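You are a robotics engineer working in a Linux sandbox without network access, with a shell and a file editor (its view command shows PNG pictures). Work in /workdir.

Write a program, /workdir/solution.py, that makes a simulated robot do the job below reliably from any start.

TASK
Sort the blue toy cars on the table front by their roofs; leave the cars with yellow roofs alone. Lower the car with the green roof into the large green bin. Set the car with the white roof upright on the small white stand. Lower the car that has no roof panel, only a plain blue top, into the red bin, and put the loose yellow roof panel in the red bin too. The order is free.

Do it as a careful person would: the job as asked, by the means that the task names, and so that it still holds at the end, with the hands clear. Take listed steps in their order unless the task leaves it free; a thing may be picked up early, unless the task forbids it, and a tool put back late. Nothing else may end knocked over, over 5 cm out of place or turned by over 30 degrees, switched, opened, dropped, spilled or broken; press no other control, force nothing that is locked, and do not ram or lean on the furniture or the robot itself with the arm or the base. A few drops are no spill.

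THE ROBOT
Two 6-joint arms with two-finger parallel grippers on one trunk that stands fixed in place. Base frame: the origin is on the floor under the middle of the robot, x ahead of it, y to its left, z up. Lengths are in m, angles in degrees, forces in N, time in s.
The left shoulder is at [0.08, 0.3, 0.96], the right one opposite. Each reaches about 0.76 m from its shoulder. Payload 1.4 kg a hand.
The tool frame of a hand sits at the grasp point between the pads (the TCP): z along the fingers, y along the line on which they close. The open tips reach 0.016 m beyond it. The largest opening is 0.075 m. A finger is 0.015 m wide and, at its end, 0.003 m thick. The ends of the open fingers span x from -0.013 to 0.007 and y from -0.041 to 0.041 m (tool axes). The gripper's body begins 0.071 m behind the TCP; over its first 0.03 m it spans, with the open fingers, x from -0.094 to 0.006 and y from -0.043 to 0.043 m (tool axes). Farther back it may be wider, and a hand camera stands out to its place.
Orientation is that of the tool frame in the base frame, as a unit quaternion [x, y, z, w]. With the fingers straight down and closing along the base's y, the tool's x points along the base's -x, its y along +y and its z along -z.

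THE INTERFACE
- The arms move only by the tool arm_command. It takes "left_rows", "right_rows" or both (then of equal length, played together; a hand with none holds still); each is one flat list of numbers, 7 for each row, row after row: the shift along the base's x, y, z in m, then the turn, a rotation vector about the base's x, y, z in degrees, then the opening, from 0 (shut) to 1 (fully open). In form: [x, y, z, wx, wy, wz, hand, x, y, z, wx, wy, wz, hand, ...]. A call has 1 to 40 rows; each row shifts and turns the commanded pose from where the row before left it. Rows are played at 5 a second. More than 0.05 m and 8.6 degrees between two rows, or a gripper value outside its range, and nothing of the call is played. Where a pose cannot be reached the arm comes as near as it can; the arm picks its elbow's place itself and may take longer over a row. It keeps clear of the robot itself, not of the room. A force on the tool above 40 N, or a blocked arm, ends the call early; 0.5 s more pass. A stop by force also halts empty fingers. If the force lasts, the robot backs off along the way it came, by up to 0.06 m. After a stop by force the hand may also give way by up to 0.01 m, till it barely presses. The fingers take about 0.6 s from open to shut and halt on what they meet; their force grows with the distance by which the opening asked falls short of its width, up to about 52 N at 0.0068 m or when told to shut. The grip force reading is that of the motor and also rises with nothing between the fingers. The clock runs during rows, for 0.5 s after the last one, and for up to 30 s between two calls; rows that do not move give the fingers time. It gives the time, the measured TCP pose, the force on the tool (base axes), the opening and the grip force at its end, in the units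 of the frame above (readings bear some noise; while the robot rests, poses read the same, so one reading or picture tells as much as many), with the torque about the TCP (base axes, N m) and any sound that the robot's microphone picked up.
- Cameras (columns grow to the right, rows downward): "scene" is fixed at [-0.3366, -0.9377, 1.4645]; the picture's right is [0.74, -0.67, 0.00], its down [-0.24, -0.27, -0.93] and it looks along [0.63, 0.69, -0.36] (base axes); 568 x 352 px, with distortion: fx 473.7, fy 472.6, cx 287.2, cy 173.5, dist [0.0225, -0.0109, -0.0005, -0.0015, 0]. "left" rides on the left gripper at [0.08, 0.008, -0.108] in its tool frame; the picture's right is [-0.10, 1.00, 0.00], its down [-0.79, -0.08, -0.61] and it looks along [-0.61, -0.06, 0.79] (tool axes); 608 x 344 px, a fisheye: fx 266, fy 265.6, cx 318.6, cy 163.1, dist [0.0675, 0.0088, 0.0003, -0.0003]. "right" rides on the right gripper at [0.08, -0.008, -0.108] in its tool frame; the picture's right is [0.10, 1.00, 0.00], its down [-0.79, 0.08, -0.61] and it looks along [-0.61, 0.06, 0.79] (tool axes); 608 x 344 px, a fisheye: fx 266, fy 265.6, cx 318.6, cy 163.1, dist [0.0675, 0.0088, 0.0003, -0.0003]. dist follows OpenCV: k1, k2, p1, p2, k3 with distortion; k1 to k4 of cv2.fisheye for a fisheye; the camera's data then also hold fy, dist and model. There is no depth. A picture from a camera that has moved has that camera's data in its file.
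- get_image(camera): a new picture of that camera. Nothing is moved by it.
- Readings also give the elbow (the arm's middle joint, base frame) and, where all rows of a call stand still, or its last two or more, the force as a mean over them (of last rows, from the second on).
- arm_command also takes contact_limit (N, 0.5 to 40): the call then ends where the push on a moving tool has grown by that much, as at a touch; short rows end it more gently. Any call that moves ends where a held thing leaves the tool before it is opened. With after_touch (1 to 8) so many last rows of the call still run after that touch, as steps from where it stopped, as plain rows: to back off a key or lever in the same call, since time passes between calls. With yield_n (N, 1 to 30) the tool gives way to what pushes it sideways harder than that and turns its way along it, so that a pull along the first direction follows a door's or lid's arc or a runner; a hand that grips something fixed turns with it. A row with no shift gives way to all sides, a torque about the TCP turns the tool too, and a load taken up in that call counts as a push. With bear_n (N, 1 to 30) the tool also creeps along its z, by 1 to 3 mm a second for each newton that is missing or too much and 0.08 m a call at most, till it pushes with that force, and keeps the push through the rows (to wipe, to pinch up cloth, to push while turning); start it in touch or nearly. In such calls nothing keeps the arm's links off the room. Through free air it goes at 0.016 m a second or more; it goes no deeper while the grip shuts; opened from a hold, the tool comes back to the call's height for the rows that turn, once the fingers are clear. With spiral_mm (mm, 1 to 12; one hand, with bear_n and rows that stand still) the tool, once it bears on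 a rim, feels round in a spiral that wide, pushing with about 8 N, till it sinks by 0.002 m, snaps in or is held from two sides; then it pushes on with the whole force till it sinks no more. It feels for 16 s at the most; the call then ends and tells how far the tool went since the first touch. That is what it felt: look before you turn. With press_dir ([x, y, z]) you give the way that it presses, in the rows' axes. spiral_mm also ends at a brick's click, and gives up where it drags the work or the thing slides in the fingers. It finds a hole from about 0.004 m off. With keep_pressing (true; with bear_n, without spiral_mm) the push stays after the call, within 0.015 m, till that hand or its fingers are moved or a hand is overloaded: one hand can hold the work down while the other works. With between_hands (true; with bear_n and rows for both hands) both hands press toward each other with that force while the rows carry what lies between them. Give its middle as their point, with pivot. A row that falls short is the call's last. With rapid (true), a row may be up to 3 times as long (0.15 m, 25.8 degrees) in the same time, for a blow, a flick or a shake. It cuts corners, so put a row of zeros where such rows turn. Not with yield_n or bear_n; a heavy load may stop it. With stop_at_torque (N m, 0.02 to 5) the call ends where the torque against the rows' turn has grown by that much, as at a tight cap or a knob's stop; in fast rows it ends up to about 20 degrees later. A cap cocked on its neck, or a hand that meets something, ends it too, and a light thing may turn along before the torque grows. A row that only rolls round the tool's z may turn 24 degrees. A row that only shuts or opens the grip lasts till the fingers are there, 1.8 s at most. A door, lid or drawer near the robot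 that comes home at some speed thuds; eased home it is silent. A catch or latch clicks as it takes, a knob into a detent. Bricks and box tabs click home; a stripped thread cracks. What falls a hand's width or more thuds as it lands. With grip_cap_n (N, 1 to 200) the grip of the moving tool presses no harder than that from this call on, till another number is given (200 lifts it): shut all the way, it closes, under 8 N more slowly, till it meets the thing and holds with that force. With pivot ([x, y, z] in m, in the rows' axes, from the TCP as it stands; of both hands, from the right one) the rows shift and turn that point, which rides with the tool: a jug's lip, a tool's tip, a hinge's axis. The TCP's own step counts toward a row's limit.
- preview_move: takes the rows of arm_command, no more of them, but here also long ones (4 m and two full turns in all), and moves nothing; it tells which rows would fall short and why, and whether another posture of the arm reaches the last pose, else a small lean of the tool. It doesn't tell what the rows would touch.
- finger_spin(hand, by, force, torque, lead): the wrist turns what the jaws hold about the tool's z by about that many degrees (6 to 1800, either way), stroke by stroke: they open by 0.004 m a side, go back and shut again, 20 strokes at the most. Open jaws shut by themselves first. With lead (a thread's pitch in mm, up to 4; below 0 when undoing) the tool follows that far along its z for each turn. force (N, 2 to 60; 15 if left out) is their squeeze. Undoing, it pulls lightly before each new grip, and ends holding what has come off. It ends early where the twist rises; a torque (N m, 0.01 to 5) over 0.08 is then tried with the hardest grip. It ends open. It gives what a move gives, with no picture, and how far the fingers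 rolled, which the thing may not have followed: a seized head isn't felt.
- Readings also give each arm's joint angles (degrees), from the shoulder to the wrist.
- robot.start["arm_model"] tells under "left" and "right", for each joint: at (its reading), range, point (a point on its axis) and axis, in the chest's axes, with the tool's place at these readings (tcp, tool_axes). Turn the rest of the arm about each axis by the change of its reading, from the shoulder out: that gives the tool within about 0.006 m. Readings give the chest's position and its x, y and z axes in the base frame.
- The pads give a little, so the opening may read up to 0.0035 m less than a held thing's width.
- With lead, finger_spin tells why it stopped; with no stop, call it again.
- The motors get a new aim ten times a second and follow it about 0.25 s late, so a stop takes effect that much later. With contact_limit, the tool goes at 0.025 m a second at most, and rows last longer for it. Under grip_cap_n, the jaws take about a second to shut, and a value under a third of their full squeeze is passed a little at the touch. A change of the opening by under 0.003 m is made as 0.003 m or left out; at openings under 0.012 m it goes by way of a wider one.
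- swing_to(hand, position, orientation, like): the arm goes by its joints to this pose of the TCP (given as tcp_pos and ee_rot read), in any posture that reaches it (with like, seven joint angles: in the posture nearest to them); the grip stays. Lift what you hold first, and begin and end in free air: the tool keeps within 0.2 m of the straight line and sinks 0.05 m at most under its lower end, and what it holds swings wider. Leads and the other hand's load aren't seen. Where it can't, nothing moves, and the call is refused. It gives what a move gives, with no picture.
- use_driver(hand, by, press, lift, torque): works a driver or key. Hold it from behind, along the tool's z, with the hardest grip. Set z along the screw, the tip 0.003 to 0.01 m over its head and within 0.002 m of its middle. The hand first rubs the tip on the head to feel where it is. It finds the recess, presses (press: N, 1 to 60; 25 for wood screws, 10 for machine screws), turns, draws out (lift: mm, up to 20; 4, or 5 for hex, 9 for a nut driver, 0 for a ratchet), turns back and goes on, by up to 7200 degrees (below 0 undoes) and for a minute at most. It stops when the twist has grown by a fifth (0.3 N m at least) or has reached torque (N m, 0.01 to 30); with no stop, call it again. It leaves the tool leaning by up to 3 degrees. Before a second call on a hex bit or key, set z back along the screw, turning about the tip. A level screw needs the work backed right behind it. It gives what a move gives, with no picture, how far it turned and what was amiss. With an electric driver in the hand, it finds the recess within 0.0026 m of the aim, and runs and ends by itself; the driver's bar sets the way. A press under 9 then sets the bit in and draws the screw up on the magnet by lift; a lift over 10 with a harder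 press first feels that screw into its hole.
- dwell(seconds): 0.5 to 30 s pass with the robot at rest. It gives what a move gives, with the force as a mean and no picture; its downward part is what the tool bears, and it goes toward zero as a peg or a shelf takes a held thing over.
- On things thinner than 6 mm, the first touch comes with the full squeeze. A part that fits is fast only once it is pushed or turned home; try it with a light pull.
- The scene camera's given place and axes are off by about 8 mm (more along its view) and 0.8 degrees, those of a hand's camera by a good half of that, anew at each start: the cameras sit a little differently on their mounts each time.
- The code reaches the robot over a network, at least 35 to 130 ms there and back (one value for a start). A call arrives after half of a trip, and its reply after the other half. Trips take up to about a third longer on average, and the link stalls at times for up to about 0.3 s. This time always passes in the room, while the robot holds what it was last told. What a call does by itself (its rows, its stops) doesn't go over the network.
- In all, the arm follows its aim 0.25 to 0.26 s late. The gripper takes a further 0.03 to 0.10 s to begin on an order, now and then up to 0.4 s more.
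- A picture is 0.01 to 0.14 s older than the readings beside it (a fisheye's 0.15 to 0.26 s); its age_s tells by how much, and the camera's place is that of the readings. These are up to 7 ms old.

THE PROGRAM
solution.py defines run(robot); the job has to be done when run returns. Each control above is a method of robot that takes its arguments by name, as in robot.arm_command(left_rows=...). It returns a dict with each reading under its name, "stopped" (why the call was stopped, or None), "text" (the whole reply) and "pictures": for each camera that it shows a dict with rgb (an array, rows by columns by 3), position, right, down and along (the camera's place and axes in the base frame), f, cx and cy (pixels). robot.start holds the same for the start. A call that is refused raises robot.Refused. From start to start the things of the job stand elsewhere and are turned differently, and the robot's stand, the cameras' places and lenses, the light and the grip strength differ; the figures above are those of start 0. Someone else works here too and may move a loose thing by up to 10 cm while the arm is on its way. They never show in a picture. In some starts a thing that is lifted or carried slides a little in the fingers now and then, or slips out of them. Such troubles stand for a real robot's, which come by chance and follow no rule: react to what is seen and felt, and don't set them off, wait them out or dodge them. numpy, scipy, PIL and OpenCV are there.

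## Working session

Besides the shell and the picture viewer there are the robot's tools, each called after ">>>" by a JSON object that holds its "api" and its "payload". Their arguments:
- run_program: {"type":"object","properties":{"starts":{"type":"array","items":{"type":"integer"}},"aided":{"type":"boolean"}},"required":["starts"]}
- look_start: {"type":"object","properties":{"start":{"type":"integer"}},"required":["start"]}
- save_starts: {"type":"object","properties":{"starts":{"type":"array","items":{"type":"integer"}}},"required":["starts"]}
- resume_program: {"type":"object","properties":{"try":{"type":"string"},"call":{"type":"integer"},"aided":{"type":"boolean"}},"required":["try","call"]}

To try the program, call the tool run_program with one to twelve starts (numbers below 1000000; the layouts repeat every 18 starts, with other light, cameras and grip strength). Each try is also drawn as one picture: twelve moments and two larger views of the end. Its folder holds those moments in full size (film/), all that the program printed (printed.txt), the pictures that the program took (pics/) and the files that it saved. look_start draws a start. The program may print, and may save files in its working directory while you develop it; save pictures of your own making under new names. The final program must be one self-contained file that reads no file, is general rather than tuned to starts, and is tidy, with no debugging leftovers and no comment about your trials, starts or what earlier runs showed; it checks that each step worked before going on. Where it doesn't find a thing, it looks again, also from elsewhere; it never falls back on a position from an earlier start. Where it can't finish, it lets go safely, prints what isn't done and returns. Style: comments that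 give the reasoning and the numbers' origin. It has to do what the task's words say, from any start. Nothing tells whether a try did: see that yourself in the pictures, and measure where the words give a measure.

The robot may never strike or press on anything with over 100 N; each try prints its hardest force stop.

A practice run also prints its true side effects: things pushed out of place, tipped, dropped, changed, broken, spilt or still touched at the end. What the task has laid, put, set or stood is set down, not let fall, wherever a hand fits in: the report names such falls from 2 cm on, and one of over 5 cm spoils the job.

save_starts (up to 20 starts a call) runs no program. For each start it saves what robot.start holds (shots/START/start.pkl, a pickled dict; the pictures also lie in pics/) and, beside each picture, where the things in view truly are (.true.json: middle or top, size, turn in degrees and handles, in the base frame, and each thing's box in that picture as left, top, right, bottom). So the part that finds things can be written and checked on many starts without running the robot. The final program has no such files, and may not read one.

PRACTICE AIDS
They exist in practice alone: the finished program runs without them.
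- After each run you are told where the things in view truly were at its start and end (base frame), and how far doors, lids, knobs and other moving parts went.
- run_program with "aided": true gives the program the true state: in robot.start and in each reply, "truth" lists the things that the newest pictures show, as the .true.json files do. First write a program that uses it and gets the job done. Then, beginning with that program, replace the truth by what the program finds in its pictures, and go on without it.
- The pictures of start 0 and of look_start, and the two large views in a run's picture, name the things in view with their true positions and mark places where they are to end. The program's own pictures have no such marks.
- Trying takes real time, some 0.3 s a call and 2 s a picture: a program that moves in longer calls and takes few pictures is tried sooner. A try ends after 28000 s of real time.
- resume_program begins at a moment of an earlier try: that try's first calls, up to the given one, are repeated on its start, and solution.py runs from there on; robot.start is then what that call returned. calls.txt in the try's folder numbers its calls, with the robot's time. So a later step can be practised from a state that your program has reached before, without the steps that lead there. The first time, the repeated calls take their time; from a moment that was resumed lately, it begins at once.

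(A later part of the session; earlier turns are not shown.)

```bash
cd /workdir && cat src/50_world.py
```

```text
# ---------------------------------------------------------------- where things are

def sigmas(x, y, z, tilt, turn):
    """Standard deviations of a pose in its own axes, from mm and degrees."""
    return np.array([x * MM, y * MM, z * MM, tilt * DEG, tilt * DEG, turn * DEG])


CAMERA_MOUNT = sigmas(2.5, 2.5, 6, 0.3, 0.3)  # the task gives about half of 8 mm and 0.8 degrees
SHOULDER = sigmas(10, 10, 8, 0.7, 0)  # how far an arm as a whole is from where its model has it
WOBBLE = sigmas(1.5, 1.5, 1.5, 0.35, 0.35)  # what steady joint offsets leave unexplained
NUDGED = sigmas(3, 3, 0, 0, 2)  # allowed for in every look, so that a small shift is noticed
SHIFTED = sigmas(50, 50, 0, 0, 15)  # someone may move a thing by 10 cm
SLID = sigmas(2.5, 2.5, 2.5, 3, 3)  # a held thing may slide in the fingers
UNKNOWN = sigmas(50, 50, 0, 0, 60)
CAR_WEIGHT = 2.1  # N, from the arm's sag


class Thing:
    def __init__(self, name, shape, seated, weight=0.0, floor=0.0):
        self.name, self.shape, self.weight = name, shape, weight
        self.floor = floor  # by so much it raises what is put in or on it
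        self.seated = seated  # how surely it lies level on its ground
        self.base = None  # its pose, in the base frame or its holder's tool frame; None: not known
        self.holder = None
        self.last_place = None  # where it was before it was lost
        self.taken = None  # its pose and the arm's posture when it was last picked up
        self.slot = None  # where the filter keeps the correction of that pose


class World:
    """One Kalman filter over the poses of the things and the errors of both arms.

    The fingertips and cameras lie several degrees from where they are read. Each arm therefore has
    six joint offsets, an error of its camera's mount (seen from its own fingers), and a small wobble
    that changes with the posture. Every picture corrects these along with the things in it."""

    def __init__(self, robot):
        self.robot = robot
        self.chance = np.random.default_rng(0)
        self.arms = [Arm(robot, hand) for hand in HANDS]
        self.state, self.spread = np.zeros(0), np.zeros((0, 0))
        for arm in self.arms:
            arm.offsets, arm.shoulder_error, arm.mount_error, arm.wobble = (
                self.new_slot(sigma) for sigma in (np.full(6, 2.2 * DEG), SHOULDER, CAMERA_MOUNT, WOBBLE))
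            arm.wobble_at = arm.q
            # The offsets turn the fingertips by degrees, but shift them by millimetres only.
            for ahead in (0.3, 0.55):
                goal = leaning(ahead, arm.points[0, 1], BENCH + 0.1, 0, 25 * DEG)
                q = minimise(lambda q: gap(goal, arm.tool(q)) * LEVER / MM, [arm.home], 15)[0][0]
                fit = Fit(goal, np.eye(6) * (LEVER == 1) / (8 * MM), np.zeros(6), 1, 0)
                self.state, self.spread, _ = self.weighed(lambda state: self.tool(arm, q, state), fit)
        # A car may stand with a wheel on the loose panel, so it is less surely level than the rest.
        level, wheeled = sigmas(0, 0, 0.5, 0.2, 0), sigmas(0, 0, 1.5, 1.8, 0)
        self.green_bin = Thing('the green bin', bin_shape(GREEN), level, floor=5 * MM)
        self.red_bin = Thing('the red bin', bin_shape(RED), level, floor=5 * MM)
        self.green_car = Thing('the car with the green roof', car_shape(GREEN), wheeled, CAR_WEIGHT)
        self.white_car = Thing('the car with the white roof', car_shape(WHITE), wheeled, CAR_WEIGHT)
        self.plain_car = Thing('the car with no roof panel', car_shape(BLUE), wheeled, CAR_WEIGHT)
        self.panel = Thing('the loose yellow roof panel', Shape(roof_panel(YELLOW, 0, 0), YELLOW), level)
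        self.stand = Thing('the white stand', stand_shape(), level, floor=31 * MM)
        self.bins = [self.green_bin, self.red_bin]
        self.things = self.bins + [self.green_car, self.white_car, self.plain_car, self.panel, self.stand]
        for thing in self.things:
            thing.slot = self.new_slot(UNKNOWN)
        self.feet = np.zeros((0, 2))
        self.fence = self.bench = None
        for arm in self.arms:
            arm.rest = self.postures_for(arm, leaning(0.27, arm.points[0, 1], BENCH + 0.28, 0, 28 * DEG)[None])[0][0]

    def new_slot(self, sigma):
        self.state, self.spread = np.pad(self.state, (0, 6)), np.pad(self.spread, (0, 6))
        self.spread[-6:, -6:] = np.diag(sigma ** 2)
        return slice(len(self.state) - 6, len(self.state))

    def allow(self, slot, sigma):
        self.spread[slot, slot] += np.diag(sigma ** 2)

    def known(self):
        return [thing for thing in self.things if thing.base is not None]

    def tool(self, arm, q=None, state=None):
        """The true pose of the tool at these joint readings."""
        q, state = arm.q if q is None else q, self.state if state is None else state
        shoulder = upright(*arm.points[1], 0)
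        return (shoulder @ pose_of(state[..., arm.shoulder_error]) @ inverse(shoulder)
                @ arm.tool(q + state[..., arm.offsets]) @ pose_of(state[..., arm.wobble]))

    def limb(self, arm, q):
        """Eight points along the forearm and the wrist."""
        joints = moved(arm.links(q + self.state[arm.offsets])[..., 2:5, :, :], arm.points[2:5, None])[..., 0, :]
        joints = joints + self.state[arm.shoulder_error][:3]
        elbow, wrist, motor = np.moveaxis(joints, -2, 0)
        return np.stack([*np.linspace(elbow, wrist, 6), (wrist + motor) / 2, motor], -2)

    def postures_for(self, arm, tools):
        """The nearest that the arm comes to each of these poses, and how far off that is (mm squared)."""
        seeds = np.tile(np.array([0, 25, 80, 70, 90, 0]) * DEG, (len(tools), 1))
        seeds[:, 0] = np.arctan2(*(tools[:, 1::-1, 3] - arm.points[0, 1::-1]).T) * arm.axes[0, 2]
        roll = step_of(inverse(arm.tool(seeds)) @ tools)[:, 5]
        seeds[:, 5] = np.clip(roll * np.sign(arm.axes[5] @ arm.home_tool[:3, 2]), *arm.limits[:, 5])
        return minimise(lambda q: joined(gap(tools[:, None], self.tool(arm, q)) * LEVER / MM, arm.strain(q)), seeds, 16)

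    def other(self, arm):
        return self.arms[1 - self.arms.index(arm)]

    def held_by(self, arm):
        return next((thing for thing in self.things if thing.holder is arm), None)

    def grasp(self, thing):
        """The pose of a held thing in the tool frame."""
        return thing.base @ pose_of(self.state[thing.slot])

    def mark_out(self, thing):
        """The things of the job stand on the bench, so what lies between them is bench. Between them
        and the robot there is nothing that stands higher."""
        self.feet = np.vstack([self.feet, moved(self.pose(thing), thing.shape.corners)[:, :2]])
        self.bench = ConvexHull(self.feet).equations
        self.fence = ConvexHull(np.vstack([self.feet, [(-0.2, -0.7), (0.3, -0.7), (-0.2, 0.7), (0.3, 0.7)]])).equations

    def outside(self, points, bench=False):
        lines = self.bench if bench else self.fence
        return (points[..., :2] @ lines[:, :2].T + lines[:, 2]).max(-1)

    def camera(self, arm, state=None):
        state = self.state if state is None else state
        return self.tool(arm, None, state) @ arm.mount @ pose_of(state[..., arm.mount_error])

    def pose(self, thing, state=None):
        state = self.state if state is None else state
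        pose = thing.base @ pose_of(state[..., thing.slot])
        return self.tool(thing.holder, None, state) @ pose if thing.holder else pose

    def put(self, thing, base, sigma, holder=None):
        """Starts the estimate of the thing anew."""
        thing.base, thing.holder = base, holder
        self.state[thing.slot] = self.spread[thing.slot] = self.spread[:, thing.slot] = 0
        self.allow(thing.slot, sigma)

    def slope(self, pose_at, pose, state):
        """The step from the pose to pose_at(state), and how it changes with the state."""
        steps = step_of(inverse(pose) @ pose_at(state + 1e-6 * np.eye(len(state) + 1, len(state), -1)))
        return steps[0], (steps[1:] - steps[0]).T / 1e-6

    def doubt(self, pose_at):
        """The covariance of pose_at(state), in its own axes."""
        slope = self.slope(pose_at, pose_at(self.state), self.state)[1]
        return slope @ self.spread @ slope.T

    def weighed(self, pose_at, fit):
        """The iterated Kalman update by one fit: new state, new covariance, and the chi-square."""
        state = self.state
        for _ in range(3):
            step, slope = self.slope(pose_at, fit.pose, state)
            rows = fit.rows @ slope
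            news = fit.values - fit.rows @ step + rows @ (state - self.state)
            weight = np.linalg.inv(rows @ self.spread @ rows.T + np.eye(len(rows)))
            gain = self.spread @ rows.T @ weight
            state = self.state + gain @ news
        spread = self.spread - gain @ rows @ self.spread
        return state, (spread + spread.T) / 2, news @ weight @ news

    def in_view(self, arm, but=None):
        """All that is known to be around, in the frame of that arm's camera."""
        scene = [(thing.shape, self.pose(thing)) for thing in self.known() if thing is not but]
        for other in self.arms:
            tool = self.tool(other)
            scene += [(other.fingers, tool), (HAND_BODY, tool)]
        back = inverse(self.camera(arm))
        return [(shape, back @ pose) for shape, pose in scene]

    def seen_by(self, arm, thing):
        return lambda state: inverse(self.camera(arm, state)) @ self.pose(thing, state)

    def look(self, arm):
        """Takes a picture with that hand and learns from it. Returns the things that it confirms."""
        picture = arm.picture = Picture(self.robot.get_image(camera=arm.hand)['pictures'][arm.hand])
        for each in self.arms:
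            each.fingers = fingers_shape(max(each.width, 0.2 * MM))
            # The play in the gears renews part of the wobble at the least move, a new posture all of it.
            change = np.abs(each.q - each.wobble_at).max()
            keep = (1 - 0.15 * ramp(change, 0.1 * DEG, DEG)) * np.exp(-change / (30 * DEG))
            self.state[each.wobble] *= keep
            self.spread[each.wobble] *= keep
            self.spread[:, each.wobble] *= keep
            self.allow(each.wobble, WOBBLE * np.sqrt(1.01 - keep ** 2))
            each.wobble_at = each.q
        load = self.held_by(arm)
        if load:
            self.allow(load.slot, SLID / 2.5)
        self.check_mount(arm, picture)
        back = inverse(self.camera(arm))
        nearest = sorted(self.known(), key=lambda thing: norm((back @ self.pose(thing))[:3, 3]) / thing.shape.radius)
        seen = [thing for thing in nearest if self.track(arm, picture, thing)]
        seen += [thing for thing in nearest if thing not in seen and self.track(arm, picture, thing, far=True)]
        seen += self.discover(arm, picture)
        if self.stand.base is None and self.discover_stand(arm, picture):
            seen.append(self.stand)
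        arm.seen = seen
        return seen

    def pinned(self, arm, thing):
        """Whether that arm's last picture showed the thing, and its place is known to 8 mm each way.
        A view of one wall alone doesn't tell how far along that wall a bin has been moved."""
        return thing in arm.seen and np.diag(self.doubt(self.seen_by(arm, thing)))[:2].max() < (8 * MM) ** 2

    def shows_inside(self, arm, home, thing):
        """Whether the thing's colour covers a quarter of its footprint in that bin, however it may lie."""
        picture, camera, shape = arm.picture, self.camera(arm), thing.shape
        rays = picture.rays(np.argwhere(picture.paint == shape.colour)[:, ::-1])
        ways = rays @ camera[:3, :3].T
        reach = (BENCH + home.floor + shape.middle[2] - camera[2, 3]) / np.minimum(ways[:, 2], -1e-3)
        points = moved(inverse(self.pose(home)), camera[:3, 3] + reach[:, None] * ways)
        inside = (np.abs(points[:, :2]) < home.shape.high[:2]).all(1)
        inside &= home.shape.cast(self.seen_by(arm, home)(self.state), rays)[0] > reach - 10 * MM
        return ((reach[inside] / picture.focal[0]) ** 2).sum() > np.prod((shape.high - shape.low)[:2]) / 4

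    def check_mount(self, arm, picture):
        if any(thing.holder is arm for thing in self.things):
            return  # a held thing hides the fingertips, and the pads give

        def fingers_at(state):
            return inverse(arm.mount @ pose_of(state[..., arm.mount_error]))
        pose = fingers_at(self.state)
        fit = picture.fit(arm.fingers, pose, self.doubt(fingers_at), [(HAND_BODY, pose)], self.chance)
        if fit and fit.agreement > 0.75:
            self.learn(fingers_at, fit)

    def track(self, arm, picture, thing, far=False):
        """Confirms a known thing near where it is expected or, with far, follows it to where it went."""
        pose_at, others = self.seen_by(arm, thing), self.in_view(arm, thing)
        pose, doubt = pose_at(self.state), self.doubt(pose_at)
        if norm(pose[:3, 3]) > 0.7:
            return False
        guesses = [pose]
        if far and not thing.holder and thing is not self.stand:
            pose = picture.locate(thing.shape, pose, doubt + np.diag(SHIFTED ** 2), others, self.chance)
            if pose is None:
                return False
            # A bin's low front and its label make that rough pose err along its length, by up to 6 cm.
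            guesses = pose @ upright(np.array([0, -0.04, 0.04] if thing in self.bins else [0]), 0, 0, 0)
        spread = doubt + np.diag(((SLID if thing.holder else NUDGED) * (1 + 1.5 * far)) ** 2)
        fits = [picture.fit(thing.shape, guess, spread, others, self.chance) for guess in guesses]
        fits = [fit for fit in fits if self.convincing(picture, thing, fit, others, strict=far)]
        if not fits:
            return False
        fit = max(fits, key=lambda fit: fit.points * fit.agreement ** 4)
        if self.learn(pose_at, fit):
            return True
        if not self.convincing(picture, thing, fit, others, strict=True):
            return False
        # A clear fit in an unexpected place: the thing has moved, or an arm is off its model.
        if thing.holder is not arm:
            self.allow((thing.holder or arm).wobble, 2 * WOBBLE)
        if thing is self.stand or thing.holder is self.other(arm):
            return self.learn(pose_at, fit)
        return self.adopt(arm, thing, fit)

    def learn(self, pose_at, fit):
        state, spread, surprise = self.weighed(pose_at, fit)
        if surprise < 22:  # chi-square with six degrees of freedom: 1 in 1000
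            self.state, self.spread = state, spread
        return surprise < 22

    def convincing(self, picture, thing, fit, others, strict):
        if fit and thing is self.stand:
            # About half of its edges are lost in its own shadow. As many could be those of a dark rail.
            return fit.agreement > 0.42 and fit.points >= (26 if strict else 14) and (
                not strict or picture.bright_around(thing.shape, fit.pose, others))
        # The share of the edges that must be found. A bin's are plain and sharp, a car's are rounded.
        least = ((0.7, 0.8) if thing in self.bins else (0.55, 0.72))[strict]
        if fit is None or fit.agreement < least:
            return False
        if strict and fit.points < (45 if thing.shape.colour == BLUE else 22):
            return False
        body, roof = picture.paint_shares(thing.shape, fit.pose, others)
        if thing.shape.colour == BLUE and strict and not thing.holder and not roof > 0.5:
            return False
        return body > 0.6

    def adopt(self, arm, thing, fit):
        """Takes the thing to be where the fit shows it, if it could rest there."""
        before = thing.base, thing.holder, self.state.copy(), self.spread.copy()
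        pose = self.camera(arm) @ fit.pose
        if thing.holder:
            self.put(thing, inverse(self.tool(thing.holder)) @ pose, sigmas(10, 10, 10, 10, 10), thing.holder)
        else:
            self.put(thing, self.at_rest(thing, pose), thing.seated + UNKNOWN)
        if not self.learn(self.seen_by(arm, thing), fit):
            thing.base, thing.holder, self.state, self.spread = before
            return False
        if not thing.holder and not self.support(thing, pose):
            self.mark_out(thing)
        return True

    def support(self, thing, pose):
        """The bin or the stand over which the thing is at that pose; None for the bench."""
        for under in self.bins + [self.stand]:
            if under.base is not None and not thing.floor:
                middle = moved(inverse(self.pose(under)) @ pose, thing.shape.middle[None])[0]
                if (np.abs(middle[:2]) < under.shape.high[:2]).all():
                    return under
        return None

    def lies_at(self, thing, home):
        return thing.base is not None and self.support(thing, self.pose(thing)) is home

    def in_bin(self, thing):
        pose = self.pose(thing)
        return pose[2, 3] < BENCH + 0.07 and self.support(thing, pose) in self.bins

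    def at_rest(self, thing, pose):
        under = self.support(thing, pose)
        return upright(*pose[:2, 3], BENCH + (under.floor if under else 0), heading_of(pose))

    def discover(self, arm, picture):
        """Tries the things that are still missing on the patches of colour that nothing known explains."""
        found, stray = [], {}
        for colour in (GREEN, RED, BLUE, YELLOW):
            stray[colour] = self.unexplained(arm, picture, colour)
            left = cv2.morphologyEx(stray[colour], cv2.MORPH_OPEN, np.ones((3, 3)))
            for _ in range(6):
                missing = [t for t in self.things if t.base is None and t.shape.colour == colour]
                count, labels, stats, middles = cv2.connectedComponentsWithStats(left)
                if not missing or count < 2:
                    break
                number = 1 + stats[1:, 4].argmax()
                patch = (labels == number).astype(np.uint8)
                left[patch > 0] = 0
                if colour == YELLOW:  # a roof on one of the other cars has their blue around it
                    rim = cv2.dilate(patch, np.ones((9, 9))) > patch
                    if stray[BLUE][rim].mean() > 0.12:
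                        continue
                thing = self.identify(arm, picture, missing, middles[number], stats[number, 4])
                if thing:
                    found.append(thing)
                    stray[colour] = self.unexplained(arm, picture, colour)
                    left |= patch & cv2.morphologyEx(stray[colour], cv2.MORPH_OPEN, np.ones((7, 7)))
        return found

    def unexplained(self, arm, picture, colour):
        mask = (picture.paint == colour).astype(np.uint8)
        rows, columns = np.nonzero(mask[::2, ::2])
        bearers = [(shape, pose) for shape, pose in self.in_view(arm) if colour in shape.paints]
        hit = picture.first_hits(bearers, picture.rays(np.stack([columns, rows], 1) * 2))[1] >= 0
        explained = np.zeros_like(mask)
        explained[rows[hit] * 2, columns[hit] * 2] = 1
        return mask & ~cv2.dilate(explained, np.ones((5, 5)))

    def identify(self, arm, picture, missing, pixel, area):
        shape, camera = missing[0].shape, self.camera(arm)
        ray = camera[:3, :3] @ picture.rays(pixel)
        distance = (BENCH + shape.middle[2] - camera[2, 3]) / min(ray[2], -1e-3)
        # The patch, in squares of the shape's radius; a whole thing covers about 1 to 2 of them.
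        size = area * (distance / picture.focal[0] / shape.radius) ** 2
        if distance > 0.7 or not 0.2 < size < 5:
            return None
        guess = self.at_rest(missing[0], upright(*(camera[:3, 3] + distance * ray)[:2], BENCH, 0))
        others, wide = self.in_view(arm), UNKNOWN * np.where(LEVER == 1, shape.radius / 0.15, 1)
        doubt = self.doubt(lambda state: inverse(self.camera(arm, state)) @ guess)
        rough = picture.locate(shape, inverse(camera) @ guess, doubt + np.diag(wide ** 2), others, self.chance)
        if rough is None:
            return None
        guess, fits = camera @ rough, []
        doubt = self.doubt(lambda state: inverse(self.camera(arm, state)) @ guess)
        for thing in missing:
            for turn in (0, np.pi / 2) if thing is self.panel else (0, np.pi):
                flip = upright(0, 0, 0, turn)
                axes = np.kron(np.eye(2), flip[:3, :3])
                spread = axes.T @ doubt @ axes + np.diag((thing.seated + 2.5 * NUDGED) ** 2)
                fit = picture.fit(thing.shape, rough @ flip, spread, others, self.chance)
                if self.convincing(picture, thing, fit, others, strict=True):
                    fits.append((fit, thing))
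        fit, thing = max(fits, key=lambda pair: pair[0].agreement, default=(None, None))
        return thing if fit and self.adopt(arm, thing, fit) else None

    def discover_stand(self, arm, picture):
        """The stand and its shadow make a grey island on the bench. Its outline is tried on each island."""
        dark, camera, others = picture.cues[DARK], self.camera(arm), self.in_view(arm)
        relief = dark - cv2.morphologyEx(cv2.GaussianBlur(dark, (0, 0), 1.5), cv2.MORPH_OPEN, np.ones((45, 45)))
        fits = []
        for bridge in (15, 3):
            grey = cv2.morphologyEx((relief > 0.2).astype(np.uint8), cv2.MORPH_CLOSE, np.ones((bridge, bridge)))
            count, labels, stats, _ = cv2.connectedComponentsWithStats(grey)
            for number in range(1, count):
                ray = camera[:3, :3] @ picture.rays(stats[number, :2] + stats[number, 2:4] / 2)
                distance = (BENCH + 0.025 - camera[2, 3]) / min(ray[2], -1e-3)
                size = stats[number, 4] * (distance / picture.focal[0] / self.stand.shape.radius) ** 2
                if distance > 0.6 or not 0.25 < size < 2.5 or (picture.paint[labels == number] < WHITE).mean() > 0.1:
                    continue
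                for turn in np.arange(0, 180, 15) * DEG:
                    guess = inverse(camera) @ upright(*(camera[:3, 3] + distance * ray)[:2], BENCH, turn)
                    spread = np.diag(sigmas(16, 16, 4, 0.5, 8) ** 2)
                    fit = picture.fit(self.stand.shape, guess, spread, others, self.chance)
                    if self.convincing(picture, self.stand, fit, others, strict=True):
                        fits.append(fit)
        return bool(fits) and self.adopt(arm, self.stand, max(fits, key=lambda fit: fit.agreement))
```

```bash
cd /workdir && cat src/60_room.py src/70_plan.py
```

```text
# ---------------------------------------------------------------- free space

WANTED = 20 * MM  # the clearance that is aimed at: several times the arm's error in following a path
RUNG = 12.5 * MM
TOP = BENCH + 0.29  # at this height a hand and its load pass over everything


def beads(*knots):
    """Spheres (x, y, z, radius; given in mm) strung so closely that no wall of a bin fits between them."""
    spheres = [knots[0]]
    for start, end in zip(np.array(knots[:-1], float), np.array(knots[1:], float)):
        count = 1 + int(norm(end[:3] - start[:3]) / (9 + min(start[3], end[3])))
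        spheres += list(np.linspace(start, end, count + 1)[1:])
    return np.array(spheres) * MM


FINGER = np.vstack([beads((3, 3, 13, 3), (2, 4, -10, 4.5), (-4, 11, -50, 11), (-80, 11, -53, 11)),
                    beads((-3, 3, 13, 3), (-16, 3, -1, 4), (-40, 6, -34, 6))])
PALM = np.vstack([beads((-83, -32, -70, 12), (-5, -32, -70, 12), (-5, 32, -70, 12), (-83, 32, -70, 12),
                        (-83, -20, -70, 12)), beads((-44, 0, -100, 36), (-44, 0, -185, 38))])
CAR_BEADS = beads((66, 22, 24, 17), (48, 25, 24, 17), (-50, 25, 24, 17), (-65, 22, 24, 17), (-65, -22, 24, 17),
                  (-50, -25, 24, 17), (48, -25, 24, 17), (66, -22, 24, 17), (66, 0, 24, 17))
PANEL_BEADS = beads((17, 22, 6, 6), (-17, 22, 6, 6), (-17, -22, 6, 6), (17, -22, 6, 6), (17, 11, 6, 6))


class Room:
    """What one arm has to keep clear of, as the world is now believed to be."""

    def __init__(self, world, arm, but=None, alone=False):
        self.world, self.arm = world, arm
        self.load = world.held_by(arm)
        self.obstacles = [(thing.shape, inverse(world.pose(thing)))
                          for thing in world.known() if thing not in (but, self.load)]
        self.other = np.zeros((0, 4))
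        other = world.other(arm)
        self.avoid(other, other.rest if alone else other.q)

    def avoid(self, other, q):
        """Adds the other arm in that posture, as a few large spheres."""
        hand = moved(self.world.tool(other, q), np.array([(-20, 0, -25), (-44, 0, -85), (83, 0, -110)]) * MM)
        spheres = np.column_stack([np.vstack([hand, self.world.limb(other, q)]), [0.06, 0.075, 0.02] + [0.045] * 8])
        self.other = np.vstack([self.other, spheres])

    def distance(self, points, low):
        """From each point to the nearest obstacle. The bench does not count for the first (low) ones."""
        nearest = (np.sqrt((points ** 2).sum(-1)[..., None] - 2 * points @ self.other[:, :3].T
                           + (self.other[:, :3] ** 2).sum(1) + 1e-9) - self.other[:, 3] - WANTED).min(-1)
        for shape, back in self.obstacles:
            nearest = np.minimum(nearest, shape.distance(moved(back, points)))
        if self.world.fence is not None:
            # What stands outside the things of the job is not known: it counts as 0.08 m high from
            # 0.04 m out, rising to 0.22 m, the height of the tallest tool on the bench.
            outside = self.world.outside(points) - 0.04
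            above = points[..., 2] - BENCH - np.clip(0.08 + 2 * outside, 0.08, 0.22)
            nearest = np.minimum(nearest, np.maximum(-outside, 0.6 * above))
        nearest[..., low:] = np.minimum(nearest[..., low:], points[..., low:, 2] - BENCH)
        return nearest

    def hand_clearance(self, q, width, landing=True):
        """The room around each sphere of the hand and arm. In a landing the fingers may near the bench."""
        camera = self.arm.mount[:3, 3] / MM
        finger = FINGER + np.multiply.outer(np.broadcast_to(width, q.shape[:-1]), [[0, 0.5, 0, 0]])
        body = np.vstack([PALM, beads((5, 0, -108, 5), (*camera, 5)), beads((*camera, 16))])
        tool = self.world.tool(self.arm, q)
        points = np.concatenate([moved(tool, finger[..., :3]), moved(tool, finger[..., :3] * [1, -1, 1]),
                                 moved(tool, body[:, :3]), self.world.limb(self.arm, q)], -2)
        return self.distance(points, 2 * len(FINGER) * landing) - np.concatenate([FINGER[:, 3], FINGER[:, 3], body[:, 3], [0.04] * 8])

    def load_clearance(self, thing, pose, landing=True):
        spheres = PANEL_BEADS if thing is self.world.panel else CAR_BEADS
        return self.distance(moved(pose, spheres[:, :3]), len(spheres) * landing) - spheres[:, 3]

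    def clearance(self, q):
        """As hand_clearance, with the fingers and the load as they are now."""
        room = self.hand_clearance(q, self.arm.width, landing=False)
        if self.load is None:
            return room
        pose = self.world.tool(self.arm, q) @ self.world.grasp(self.load)
        return joined(room, self.load_clearance(self.load, pose, landing=False))

    def rise(self, q, rung=RUNG):
        """Yields postures one above the other: straight up for 25 mm, then giving way more and more."""
        start, room, height = self.world.tool(self.arm, q), self.clearance(q), 0
        while start[2, 3] + height < TOP:
            height += rung
            free = over(height - 25 * MM)
            give = sigmas(1, 1, 1, 0.7, 0.7) + free * np.array([0.12, 0.12, 0, 1.5, 1.5, 1.5])
            wanted, last = np.minimum(WANTED + 0.2 * free, room + 0.3 * free), q
            q = minimise(lambda q: joined(
                (gap(self.world.tool(self.arm, q), start) - [0, 0, height, 0, 0, 0]) / give,
                over(wanted - self.clearance(q)) / (1.5 * MM), self.arm.strain(q), (q - last) / (6 * DEG),
                self.arm.stretch(q) * ramp(free, 0, 0.05)), [q], 4)[0][0]
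            yield q

    def above(self, q, height):
        """The posture on the rise from q that is so much higher."""
        rungs = int(np.ceil(height / RUNG))
        for _, q in zip(range(rungs), self.rise(q, height / rungs)):
            pass
        return q

    def line_is_clear(self, first, last):
        """Near its ends the line may be as tight as they are, farther from them it must be roomier."""
        line = np.linspace(first, last, 40)
        tools = self.world.tool(self.arm, line)
        way = np.append(0, np.cumsum(norm(gap(tools[1:], tools[:-1]) * LEVER)))[:, None]
        room = self.clearance(line)
        wanted = np.minimum(1.7 * WANTED, np.minimum(room[0] + 0.4 * way, room[-1] + 0.4 * (way[-1] - way)))
        return (room > wanted - 4 * MM).all()

    def route(self, goal):
        """Postures from here to the goal: both ends are raised until the line between them is clear."""
        ends = [[self.arm.q], [goal]]
        rises = [self.rise(self.arm.q), self.rise(goal)]
        while not self.line_is_clear(ends[0][-1], ends[1][-1]):
            for side in np.argsort([self.world.tool(self.arm, end[-1])[2, 3] for end in ends]):
                higher = next(rises[side], None)
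                if higher is not None:
                    ends[side].append(higher)
                    break
            else:
                if not all(self.line_is_clear(end[-1], self.arm.rest) for end in ends):
                    raise Trouble(f'there is no clear way for the {self.arm.hand} arm')
                ends[0].append(self.arm.rest)
                break
        return ends[0][1:] + ends[1][::-1]

    def viewpoint(self, point, distance, aside=-1.0):
        """A posture that looks down at the point from about that distance, past the walls of the bins.
        The hand stays at least so far aside of the point, toward its own side."""
        side = np.sign(self.arm.points[0, 1])
        ahead = unit(np.array([0, -0.22, 1]))  # the fingers hide the lower half of the picture
        bins = [(shape, back) for shape, back in self.obstacles if shape.colour in (GREEN, RED)]

        def misfit(q):
            tool = self.world.tool(self.arm, q)
            camera = tool @ self.arm.mount
            ray = point - camera[..., :3, 3]
            sight = point - unit(ray)[..., None, :] * np.arange(0.06, 0.2, 0.03)[:, None]
            return joined((unit(ray) - camera[..., :3, :3] @ ahead) / (5 * DEG), (norm(ray) - distance) / 0.04,
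                          (unit(ray)[..., 2] + 0.85) / 0.12, over(aside - side * (tool[..., 1, 3] - point[1])) / 0.01,
                          over(0.22 - tool[..., 0, 3]) / 0.01, over(BENCH + 0.16 - tool[..., 2, 3]) / 0.01,
                          over(2.5 * WANTED - self.clearance(q)) / 0.008,
                          *[over(0.045 - shape.distance(moved(back, sight))) / 0.02 for shape, back in bins],
                          self.arm.strain(q), self.arm.stretch(q), (q - self.arm.rest) / (50 * DEG))
        heading = np.arctan2(*(point - self.arm.points[0])[1::-1]) + np.arange(-60, 61, 30) * DEG
        near = leaning(point[0] - 0.08 * np.cos(heading), point[1] - 0.08 * np.sin(heading), BENCH + 0.2, heading, 20 * DEG)
        postures, costs = minimise(misfit, np.vstack([self.world.postures_for(self.arm, near)[0], self.arm.rest]), 25)
        return postures[costs.argmin()]


# ---------------------------------------------------------------- planning a move of one thing

OPEN = 0.075
LEEWAY = 10 * MM  # how far along a roof the fingers may be from its middle
TIP = np.array([(x, y, 0.016) for x in (-0.005, 0.006) for y in (-0.5, 0.5)])  # y is in openings


def crowding(clearance):
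    """The misfit for too little room. It grows gently at first, and steeply in the last 2 mm."""
    return (over(WANTED - clearance) / (8 * MM)) ** 2 + over(2 * MM - clearance) / (0.5 * MM)


class Grip:
    """A way to take a thing. In its frame z points out of the thing and the fingers close along y;
    its origin is where the lowest corner of the fingertips belongs. The hand may lean about y."""

    def __init__(self, frame, width, dislike, pillar):
        self.frame, self.width, self.dislike = frame, width, dislike
        self.pillar = pillar  # so far behind the origin a leaning finger would meet something wider

    def tips(self, tool):
        """The corners of the fingertips in this frame, from the tool's pose in the thing's frame."""
        return moved(inverse(self.frame) @ tool, TIP * [1, self.width, 1])

    def misfit(self, tool):
        local, tips = inverse(self.frame) @ tool, self.tips(tool)
        along, across, _ = np.moveaxis(tips.mean(-2), -1, 0)
        lean = np.arctan2(local[..., 0, 2], -local[..., 2, 2])
        behind = 11 * MM * np.tan(np.minimum(lean, 85 * DEG)) - tips[..., 0].min(-1)  # at the roof's height
        return np.stack([tips[..., 2].min(-1) / (0.2 * MM), across / (0.2 * MM), (along / LEEWAY) ** 2 * 3,
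                         along / LEEWAY, over(behind - self.pillar) / (0.5 * MM), local[..., 0, 1] / (0.4 * DEG), local[..., 2, 1] / (1.5 * DEG),
                         (lean - 20 * DEG) / (18 * DEG), over(np.abs(lean - 33 * DEG) - 53 * DEG) / DEG,
                         self.dislike + 0 * lean], -1)


def grips_of(thing):
    """A car is 84 mm wide, so it is taken by its cabin, with the fingertips just above its shoulders.
    A roof panel, on a car or loose, can also be taken by its front and rear edges."""
    if thing.shape.colour == YELLOW:
        ways = [(0, -1.5, 0, 0.057, 1, 1), (0, -1.5, 90, 0.045, 0, 1)]
    elif thing.shape.paints[-1] == BLUE:
        ways = [(-15, 49, 0, 0.052, 0, 0.015)]
    else:
        ways = [(-16, 49, 0, 0.057, 0, 1), (-18, 57, 90, 0.045, 6, 1)]
    return [Grip(upright(x * MM, 0, z * MM, (turn + half) * DEG), *rest)
            for x, z, turn, *rest in ways for half in (0, 180)]


class Site:
    """Where a thing is to rest: at the frame's origin, either way round, give or take so much."""

    def __init__(self, frame, shift, turn, tilt, fall, opening=OPEN, on_bench=False, walls=None):
        self.frame, self.opening, self.on_bench, self.walls = frame, opening, on_bench, walls
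        self.shift, self.turn, self.tilt, self.fall = shift * MM, turn * DEG, tilt * DEG, fall * MM
        self.roomy = shift > 5

    def samples(self, chance, count):
        x, y = chance.normal(0, min(self.shift, 0.06) * 0.7, (2, count))
        turn = chance.normal(0, min(self.turn, 4), count) + np.pi * chance.integers(2, size=count)
        return self.frame @ upright(x, y, 0, turn)

    def misfit(self, room, thing, pose, tool, width):
        local = inverse(self.frame) @ pose
        corners = moved(local, thing.shape.corners)
        lowest = corners[..., 2].min(-1) - thing.shape.low[2]
        tips = moved(inverse(self.frame) @ tool, TIP * [1, width, 1])[..., 2].min(-1)
        fall = moved(local, thing.shape.middle[None])[..., 0, 2] - thing.shape.middle[2]
        # From 2 cm on it is a drop, not a setting down.
        terms = [local[..., :2, 3] / self.shift, local[..., 1, 0] / self.turn, local[..., :2, 2] / self.tilt,
                 lowest / self.fall, over(fall - 14 * MM) / (1.5 * MM), over(-np.minimum(lowest, tips + 2 * MM)) / (0.2 * MM)]
        if self.roomy:
            clearance = room.load_clearance(thing, pose)
            terms.append(crowding(clearance))
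        if self.walls is not None:
            terms.append(over(np.abs(corners[..., :2]).max(-2) - self.walls + 10 * MM) / MM)
        if self.on_bench:  # well away from the other things, so that the hand gets at them
            edge = room.world.outside(moved(pose, thing.shape.corners), bench=True).max(-1)
            terms += [over(edge + 15 * MM) / (2 * MM), over(0.07 - clearance) / 0.04]
        return joined(*terms)


def exactly(pose):
    return Site(pose, 0.2, 0.2, 0.2, 0.2)


def site_in(world, home):
    """The stand's lips leave a car 3 mm each way. In a bin the fingers open no more than they must."""
    frame = world.pose(home) @ upright(0, 0, home.floor, 0)
    if home is world.stand:
        return Site(frame, 0.5, 0.7, 1.5, 0.5)
    return Site(frame, 30, 1e4, 3.5, 2, opening=12 * MM, walls=home.shape.high[:2])


def site_on_bench(world, near=None):
    """Any free place among the things or, with near, about that pose."""
    if near is not None:
        return Site(near, 12, 8, 1.5, 0.5, on_bench=True)
    return Site(upright(*world.feet.mean(0), BENCH, 0), 120, 1e4, 0.5, 0.5, on_bench=True)


def posture_misfit(room, q, width):
    return joined(crowding(room.hand_clearance(q, min(OPEN, width))), room.arm.strain(q), room.arm.stretch(q))


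class Plan:
    def __init__(self, cost, arm, grip, grasp, postures):
        self.cost, self.arm, self.grip, self.grasp, self.postures = cost, arm, grip, grasp, postures


def plans_for(world, arm, thing, source, target):
    """For each grip the best way to take the thing at the source and set it down at the target."""
    room, chance, plans = Room(world, arm, but=None if source.on_bench else thing, alone=True), world.chance, []
    for grip in grips_of(thing):
        count = 60
        lean, along = chance.uniform(-10 * DEG, 85 * DEG, count), chance.uniform(-1, 1, count) * LEEWAY
        grasps = grip.frame @ leaning(along - 0.016 * np.sin(lean), 0, 0.016 * np.cos(lean) + 0.004, 0, lean)
        starts = source.samples(chance, count) if source.roomy else source.frame
        tools = np.concatenate([starts @ grasps, target.samples(chance, count) @ grasps])
        postures, costs = world.postures_for(arm, tools)
        hopeful = np.argsort(costs[:count] + costs[count:])[:40]
        if (costs[:count] + costs[count:]).min() > 60 ** 2:
            continue

        def misfit(x):
            grasp, terms = pose_of(x[..., 12:] * [.2, .2, .2, 1, 1, 1]), []
            grasp = grip.frame @ leaning(0, 0, 0, 0, 30 * DEG) @ grasp
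            for site, q in ((source, x[..., :6]), (target, x[..., 6:12])):
                tool = world.tool(arm, q)
                terms += [site.misfit(room, thing, tool @ inverse(grasp), tool, grip.width),
                          posture_misfit(room, q, grip.width + site.opening)]
            return joined(grip.misfit(grasp), *terms)
        steps = step_of(inverse(grip.frame @ leaning(0, 0, 0, 0, 30 * DEG)) @ grasps) / [.2, .2, .2, 1, 1, 1]
        x = np.hstack([postures[:count], postures[count:], steps])[hopeful]
        for keep, rounds in ((10, 0), (3, 15), (1, 40)):
            x, costs = minimise(misfit, x, rounds)
            x, costs = x[np.argsort(costs)[:keep]], np.sort(costs)
        grasp = grip.frame @ leaning(0, 0, 0, 0, 30 * DEG) @ pose_of(x[0, 12:] * [.2, .2, .2, 1, 1, 1])
        plans.append(Plan(costs[0], arm, grip, grasp, (x[0, :6], x[0, 6:12])))
    return plans


def best_plan(world, thing, source, target):
    plans = [plan for arm in world.arms for plan in plans_for(world, arm, thing, source, target)]
    return min(plans, key=lambda plan: plan.cost, default=Plan(np.inf, None, None, None, None))


def posture_to_take(world, thing, plan, seed):
    """The plan's grasp, fitted to where the thing is now believed to be. Also returns its cost."""
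    room, back = Room(world, plan.arm, but=thing), inverse(world.pose(thing))

    def misfit(q):
        grasp = back @ world.tool(plan.arm, q)
        return joined(plan.grip.misfit(grasp), gap(grasp, plan.grasp) / sigmas(2, 2, 2, 0.7, 0.7),
                      posture_misfit(room, q, OPEN))
    postures, costs = minimise(misfit, [seed], 12)
    return postures[0], costs[0]


def posture_to_set_down(world, thing, site, seed=None):
    """The same for a held thing and its site. Without a seed, postures all over the site are tried."""
    arm, grasp = thing.holder, world.grasp(thing)
    room = Room(world, arm)

    def misfit(q):
        tool = world.tool(arm, q)
        return joined(site.misfit(room, thing, tool @ grasp, tool, arm.width),
                      posture_misfit(room, q, arm.width + site.opening))
    seeds = world.postures_for(arm, site.samples(world.chance, 40) @ inverse(grasp))[0] if seed is None else [seed]
    postures, costs = minimise(misfit, seeds, 20)
    return postures[costs.argmin()], costs.min()
```

```bash
cd /workdir && cat src/80_job.py
```

```text
# ---------------------------------------------------------------- the job

# The first looks of each hand: distance from its shoulder, height over the bench, heading (outward), lean.
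SURVEY = [(0.22, 0.28, 20, 24), (0.26, 0.29, -15, 30), (0.36, 0.27, -45, 33), (0.48, 0.22, -28, 43)]
TOO_COSTLY = 400  # a plan of this cost grazes something or drops its load by more than 4 cm
DETOUR = 30  # the cost that is put on setting a thing down on the way
EMPTY = 0.02  # fingers that are nearer than this hold nothing: the narrowest grip is 45 mm
ATTEMPTS = 7  # for each thing


class Job:
    def __init__(self, robot):
        world = self.world = World(robot)
        # The panel goes in before the car, which would leave it no room on the bin's floor.
        self.homes = {world.green_car: world.green_bin, world.panel: world.red_bin,
                      world.plain_car: world.red_bin, world.white_car: world.stand}
        self.laid = set()  # what the hands have set down at its home, rather than lost there
        self.done = set()  # what a look has shown at its home

    def go(self, arm, q, pace=1.0):
        arm.follow(Room(self.world, arm).route(q), pace)

    def make_way(self, arm):
        if np.abs(arm.q - arm.rest).max() > 3 * DEG:
            self.go(arm, arm.rest, 1.5)

    def survey(self):
        world = self.world
        for arm in world.arms:  # a hand may begin low among the things, so it first goes straight up
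            arm.follow([q for q in Room(world, arm).rise(arm.q) if world.tool(arm, q)[2, 3] < BENCH + 0.2]
                       + [arm.rest])
        for arm in world.arms:
            side = np.sign(arm.points[0, 1])
            for reach, height, heading, lean in SURVEY:
                heading *= side * DEG
                x, y = arm.points[0, :2] + reach * np.array([np.cos(heading), np.sin(heading)])
                arm.follow(world.postures_for(arm, leaning(x, y, BENCH + height, heading, lean * DEG)[None])[0], 1.5)
                world.look(arm)
            arm.follow([arm.rest], 1.5)

    def nearer_arm(self, point):
        return self.world.arms[int(point[1] < 0)]

    def look_at(self, point, distance, arm):
        self.make_way(self.world.other(arm))
        self.go(arm, Room(self.world, arm).viewpoint(point, distance), 1.5)
        return self.world.look(arm)

    def find(self, thing):
        """Looks along the bench front until the thing shows, beginning where it was last.
        Returns the arm that saw it."""
        spots = np.array([(x, y, BENCH) for x in (0.45, 0.65) for y in np.arange(-0.45, 0.5, 0.15)])
        looks = [(spot, 0.28, self.nearer_arm(spot)) for spot in spots]
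        if thing.last_place is not None:
            spot, arm = thing.last_place, self.nearer_arm(thing.last_place)
            looks.sort(key=lambda look: norm(look[0] - spot))
            looks = [(spot, 0.3, arm), (spot, 0.3, self.world.other(arm))] + looks
        for look in looks:
            if thing in self.look_at(*look):
                return look[2]
        raise Trouble(f'{thing.name} was not found')

    def lose(self, thing):
        thing.last_place = np.append(self.world.pose(thing)[:2, 3], BENCH)
        thing.base = thing.holder = None

    def inspect(self, thing):
        """A close look, so that what follows rests on where the thing is now. Returns the arm that took it."""
        world = self.world
        if thing.base is not None:
            is_bin = thing in (world.green_bin, world.red_bin)
            for distance in (0.34, 0.42) if is_bin else (0.25, 0.32):
                point = world.pose(thing)[:3, 3]
                arm = self.nearer_arm(point)
                if thing in self.look_at(point, distance, arm) or is_bin and world.bin_shows(arm, thing):
                    return arm
            self.lose(thing)
        return self.find(thing)

    def check(self, thing):
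        """Fresh looks at the thing and its home. Tells whether it is there."""
        world, home = self.world, self.homes[thing]
        if home is world.stand:
            if not world.lies_at(thing, home):
                self.inspect(home)
            self.inspect(thing)
            seat = inverse(site_in(world, home).frame) @ world.pose(thing)
            return norm(seat[:3, 3]) < 12 * MM and abs(seat[1, 0]) < 8 * DEG and norm(seat[:2, 2]) < 6 * DEG
        arm = self.inspect(home)
        if (thing.base is None or world.lies_at(thing, home)) and world.shows_inside(arm, home, thing):
            return True
        if thing is world.panel:
            self.uncover_panel()
        self.inspect(thing)
        return world.lies_at(thing, home)

    def sort(self, thing):
        """One attempt to bring the thing to its home."""
        world, home = self.world, self.homes[thing]
        direct = best_plan(world, thing, exactly(world.pose(thing)), site_in(world, home))
        if direct.cost > DETOUR + 15:
            first, cost, place = self.detour(thing, home)
            if cost + DETOUR < min(direct.cost, TOO_COSTLY):
                self.move(thing, first, place=place)
                direct = best_plan(world, thing, exactly(world.pose(thing)), site_in(world, home))
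        self.move(thing, direct, home)

    def detour(self, thing, home):
        """A place on the bench from which the home is easy to reach: the plan to get there, the cost of
        both legs, and the place."""
        world = self.world
        second = best_plan(world, thing, site_on_bench(world), site_in(world, home))
        if second.arm is None:
            return second, np.inf, None
        place = world.at_rest(thing, world.tool(second.arm, second.postures[0]) @ inverse(second.grasp))
        first = best_plan(world, thing, exactly(world.pose(thing)), site_on_bench(world, place))
        return first, first.cost + second.cost, place

    def uncover_panel(self):
        """The car with no roof may stand over the panel. Then it is set aside first."""
        world, car, panel = self.world, self.world.plain_car, self.world.panel
        if car in self.done or panel.last_place is not None or panel.taken:
            return
        self.inspect(car)
        if panel.base is not None:
            corners = moved(inverse(world.pose(car)) @ world.pose(panel), panel.shape.corners)
            if car.shape.distance(corners).min() > 15 * MM:
                return
        first, _, place = self.detour(car, world.red_bin)
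        was = world.pose(car)[:3, 3]
        self.move(car, first, place=place)
        panel.last_place = was

    def move(self, thing, plan, home=None, place=None):
        """Carries the thing as planned, to its home or to a place on the bench."""
        if plan.cost > TOO_COSTLY:
            raise Trouble(f'no safe way was found to move {thing.name}')
        world, arm = self.world, plan.arm
        helper = world.other(arm)
        if home is world.stand:  # the car hides the stand from its own hand's camera, so the other hand watches
            self.make_way(arm)
            room = Room(world, helper)
            for q in np.linspace(*plan.postures, 4):
                room.avoid(arm, q)
                room.avoid(arm, Room(world, arm, alone=True).above(q, 0.15))
            self.go(helper, room.viewpoint(world.pose(home)[:3, 3] + [0, 0, 0.04], 0.25, aside=0.15), 1.5)
            world.look(helper)
        else:
            self.make_way(helper)
        self.take(thing, plan)
        self.set_down(thing, plan.postures[1], home, place)

    def approach(self, arm, q, refit, watch, stages):
        """Comes down on the posture q by stages (height, tolerance). At each, watch() takes pictures and
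        refit() adapts the posture to them; the stage is repeated until the hand is where it should be."""
        world, scale = self.world, np.array([1, 1, 1, 0.06, 0.06, 0.06])
        q = refit(q)
        for height, within in stages:
            for _ in range(5):
                self.go(arm, Room(world, arm).above(q, height), 1 if height > 0.04 else 0.6)
                arm.settle(within / 2)
                watch(height)
                q = refit(q)
                off = norm(gap(world.tool(arm, Room(world, arm).above(q, height)), world.tool(arm)) * scale)
                if off < within:
                    break
            if off > 2 * within:
                raise Trouble(f'the {arm.hand} hand did not get into place')
        return q

    def take(self, thing, plan):
        """Comes down around the thing, shuts the fingers and lifts it a little."""
        world, arm, planned = self.world, plan.arm, self.world.pose(thing)

        def refit(q):
            q, cost = posture_to_take(world, thing, plan, q)
            change = gap(world.pose(thing), planned)
            if cost > TOO_COSTLY or norm(change[:3]) > 0.025 or norm(change[3:]) > 12 * DEG:
                raise Trouble(f'{thing.name} has moved')
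            return q

        def watch(height):
            if thing not in world.look(arm) and not world.in_bin(thing):  # a bin's wall may hide it
                raise Trouble(f'{thing.name} is not where it was')
        arm.grip(1.0)
        arm.sink(self.approach(arm, plan.postures[0], refit, watch, [(0.05, 10 * MM), (9 * MM, 3 * MM)]))
        arm.grip(0.0)
        if abs(arm.width - plan.grip.width) > 6 * MM:
            arm.grip(1.0)
            raise Trouble(f'the fingers missed {thing.name}')
        thing.taken = world.pose(thing), arm.q
        self.laid.discard(thing)
        world.put(thing, inverse(world.tool(arm)) @ world.pose(thing), SLID, arm)
        arm.weight, arm.weight_at = thing.weight, moved(thing.base, thing.shape.middle[None])[0]
        self.go(arm, Room(world, arm).above(arm.q, 0.025), 0.5)
        self.check_hold(thing)
        if plan.grip.tips(inverse(world.grasp(thing)))[:, 2].min() > 5 * MM:
            raise Trouble(f'the fingers have too little of {thing.name}')

    def check_hold(self, thing):
        """The opening tells that the thing is still there, the picture how it hangs. The panel may show
        no more than its edge, but is too small for that to matter, and a bin's wall may hide the load."""
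        world = self.world
        seen = thing in world.look(thing.holder)
        if thing.holder.width < EMPTY or not (seen or thing is world.panel or world.in_bin(thing)):
            raise Trouble(f'{thing.name} is not in the hand as it should be')

    def check_bin(self, arm, home):
        """The bin may have been moved meanwhile. If the load hides it, the other hand has a look."""
        world, helper = self.world, self.world.other(arm)
        if not world.bin_shows(arm, home):
            self.go(helper, Room(world, helper).viewpoint(world.pose(home)[:3, 3], 0.4), 1.5)
            world.look(helper)
            there = world.bin_shows(helper, home)
            self.make_way(helper)
            if not there:
                raise Trouble(f'{home.name} is not where it was')

    def set_down(self, thing, q, home=None, place=None):
        """Lowers the held thing into or onto its home, or else onto the bench near the place."""
        world, arm = self.world, thing.holder
        into_bin = home in (world.green_bin, world.red_bin)

        def site():
            return site_in(world, home) if home else site_on_bench(world, place)

        def refit(q):
            q, cost = posture_to_set_down(world, thing, site(), q)
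            if cost > TOO_COSTLY / 4:
                q, cost = min((q, cost), posture_to_set_down(world, thing, site()), key=lambda pair: pair[1])
            if cost > TOO_COSTLY:
                raise Trouble(f'{thing.name} cannot be set down as it is held')
            return q

        def watch(height):
            self.check_hold(thing)
            if into_bin and height > 0.1:
                self.check_bin(arm, home)
            if home is world.stand:
                world.look(world.other(arm))
        if home is world.stand:
            stages = [(0.05, 10 * MM), (12 * MM, 2 * MM)]
        else:
            stages = [(0.14, 15 * MM)] * into_bin + [(0.02, 6 * MM)]
        self.let_go(thing, self.approach(arm, q, refit, watch, stages), site())
        if home:
            self.laid.add(thing)
        if thing not in world.look(arm) and not home:
            self.inspect(thing)

    def let_go(self, thing, q, site):
        """The thing goes down till it touches, and 2 mm more: the soft arm makes under 2 N of that."""
        world, arm = self.world, thing.holder
        tool = world.tool(arm, q)
        lowest = moved(tool @ world.grasp(thing), thing.shape.corners)[:, 2].min() - thing.shape.low[2]
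        tool[2, 3] -= lowest - site.frame[2, 3] + 2 * MM
        down = minimise(lambda x: joined(gap(tool, world.tool(arm, x)) * LEVER / MM, (x - q) / DEG), [q], 4)[0][0]
        arm.follow([down], 0.3)
        arm.weight = 0.0  # the support bears it now; else the arm would spring up as the fingers open
        arm.follow([down])
        world.look(arm)
        arm.grip(min(1.0, (arm.width + site.opening) / OPEN))
        world.put(thing, world.at_rest(thing, world.pose(thing)), thing.seated + 1.5 * NUDGED)
        self.go(arm, Room(world, arm, but=thing).above(arm.q, 0.04), 0.5)

    def free_hands(self):
        """After trouble: notes what has slipped out, and puts what is still held back where it came from."""
        world = self.world
        for arm in world.arms:
            thing = world.held_by(arm)
            if thing:
                arm.grip(0.0)  # a stop halts the fingers; shutting them anew tells whether they still hold it
            if thing and arm.width < EMPTY:
                arm.weight = 0.0
                self.lose(thing)
                arm.follow([Room(world, arm).above(arm.q, 0.06)], 0.5)
                arm.grip(1.0)
            elif thing:
                self.make_way(world.other(arm))
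                pose, q = thing.taken
                site = Site(pose, 6, 8, 1.5, 0.5)
                for _ in range(2):
                    q = posture_to_set_down(world, thing, site, q)[0]
                    self.go(arm, Room(world, arm).above(q, 0.025), 0.7)
                    arm.settle()
                    world.look(arm)
                self.let_go(thing, posture_to_set_down(world, thing, site, q)[0], site)

    def attempt(self, step, *arguments):
        """Tries a step. Tells whether it went through."""
        try:
            step(*arguments)
        except Trouble as trouble:
            print(trouble)
            return False
        return True

    def withdraw(self):
        """Empties the hands and draws the arms back. One arm may be in the other's way, hence two rounds."""
        for _ in range(2):
            self.attempt(self.free_hands)
            for arm in self.world.arms:
                if not self.world.held_by(arm):
                    self.attempt(self.make_way, arm)

    def advance(self, thing, may_move):
        if self.check(thing):
            self.done.add(thing)
        elif may_move:
            self.sort(thing)

    def run(self):
        self.attempt(self.survey)
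        for thing in self.homes:
            for left in range(ATTEMPTS, -1, -1):
                if thing in self.done or any(each.holder for each in self.homes):
                    break
                if not self.attempt(self.advance, thing, left > 0):
                    self.withdraw()
        self.withdraw()
        for thing, home in self.homes.items():
            if thing not in self.done:
                print(f'NOT done: {thing.name} has not been brought to {home.name}')
            elif thing not in self.laid:
                print(f'NOT done as asked: {thing.name} got to {home.name} without being set down there')
            else:
                print(f'Done: {thing.name} has been set down in its place, {home.name}')


def run(robot):
    Job(robot).run()
```

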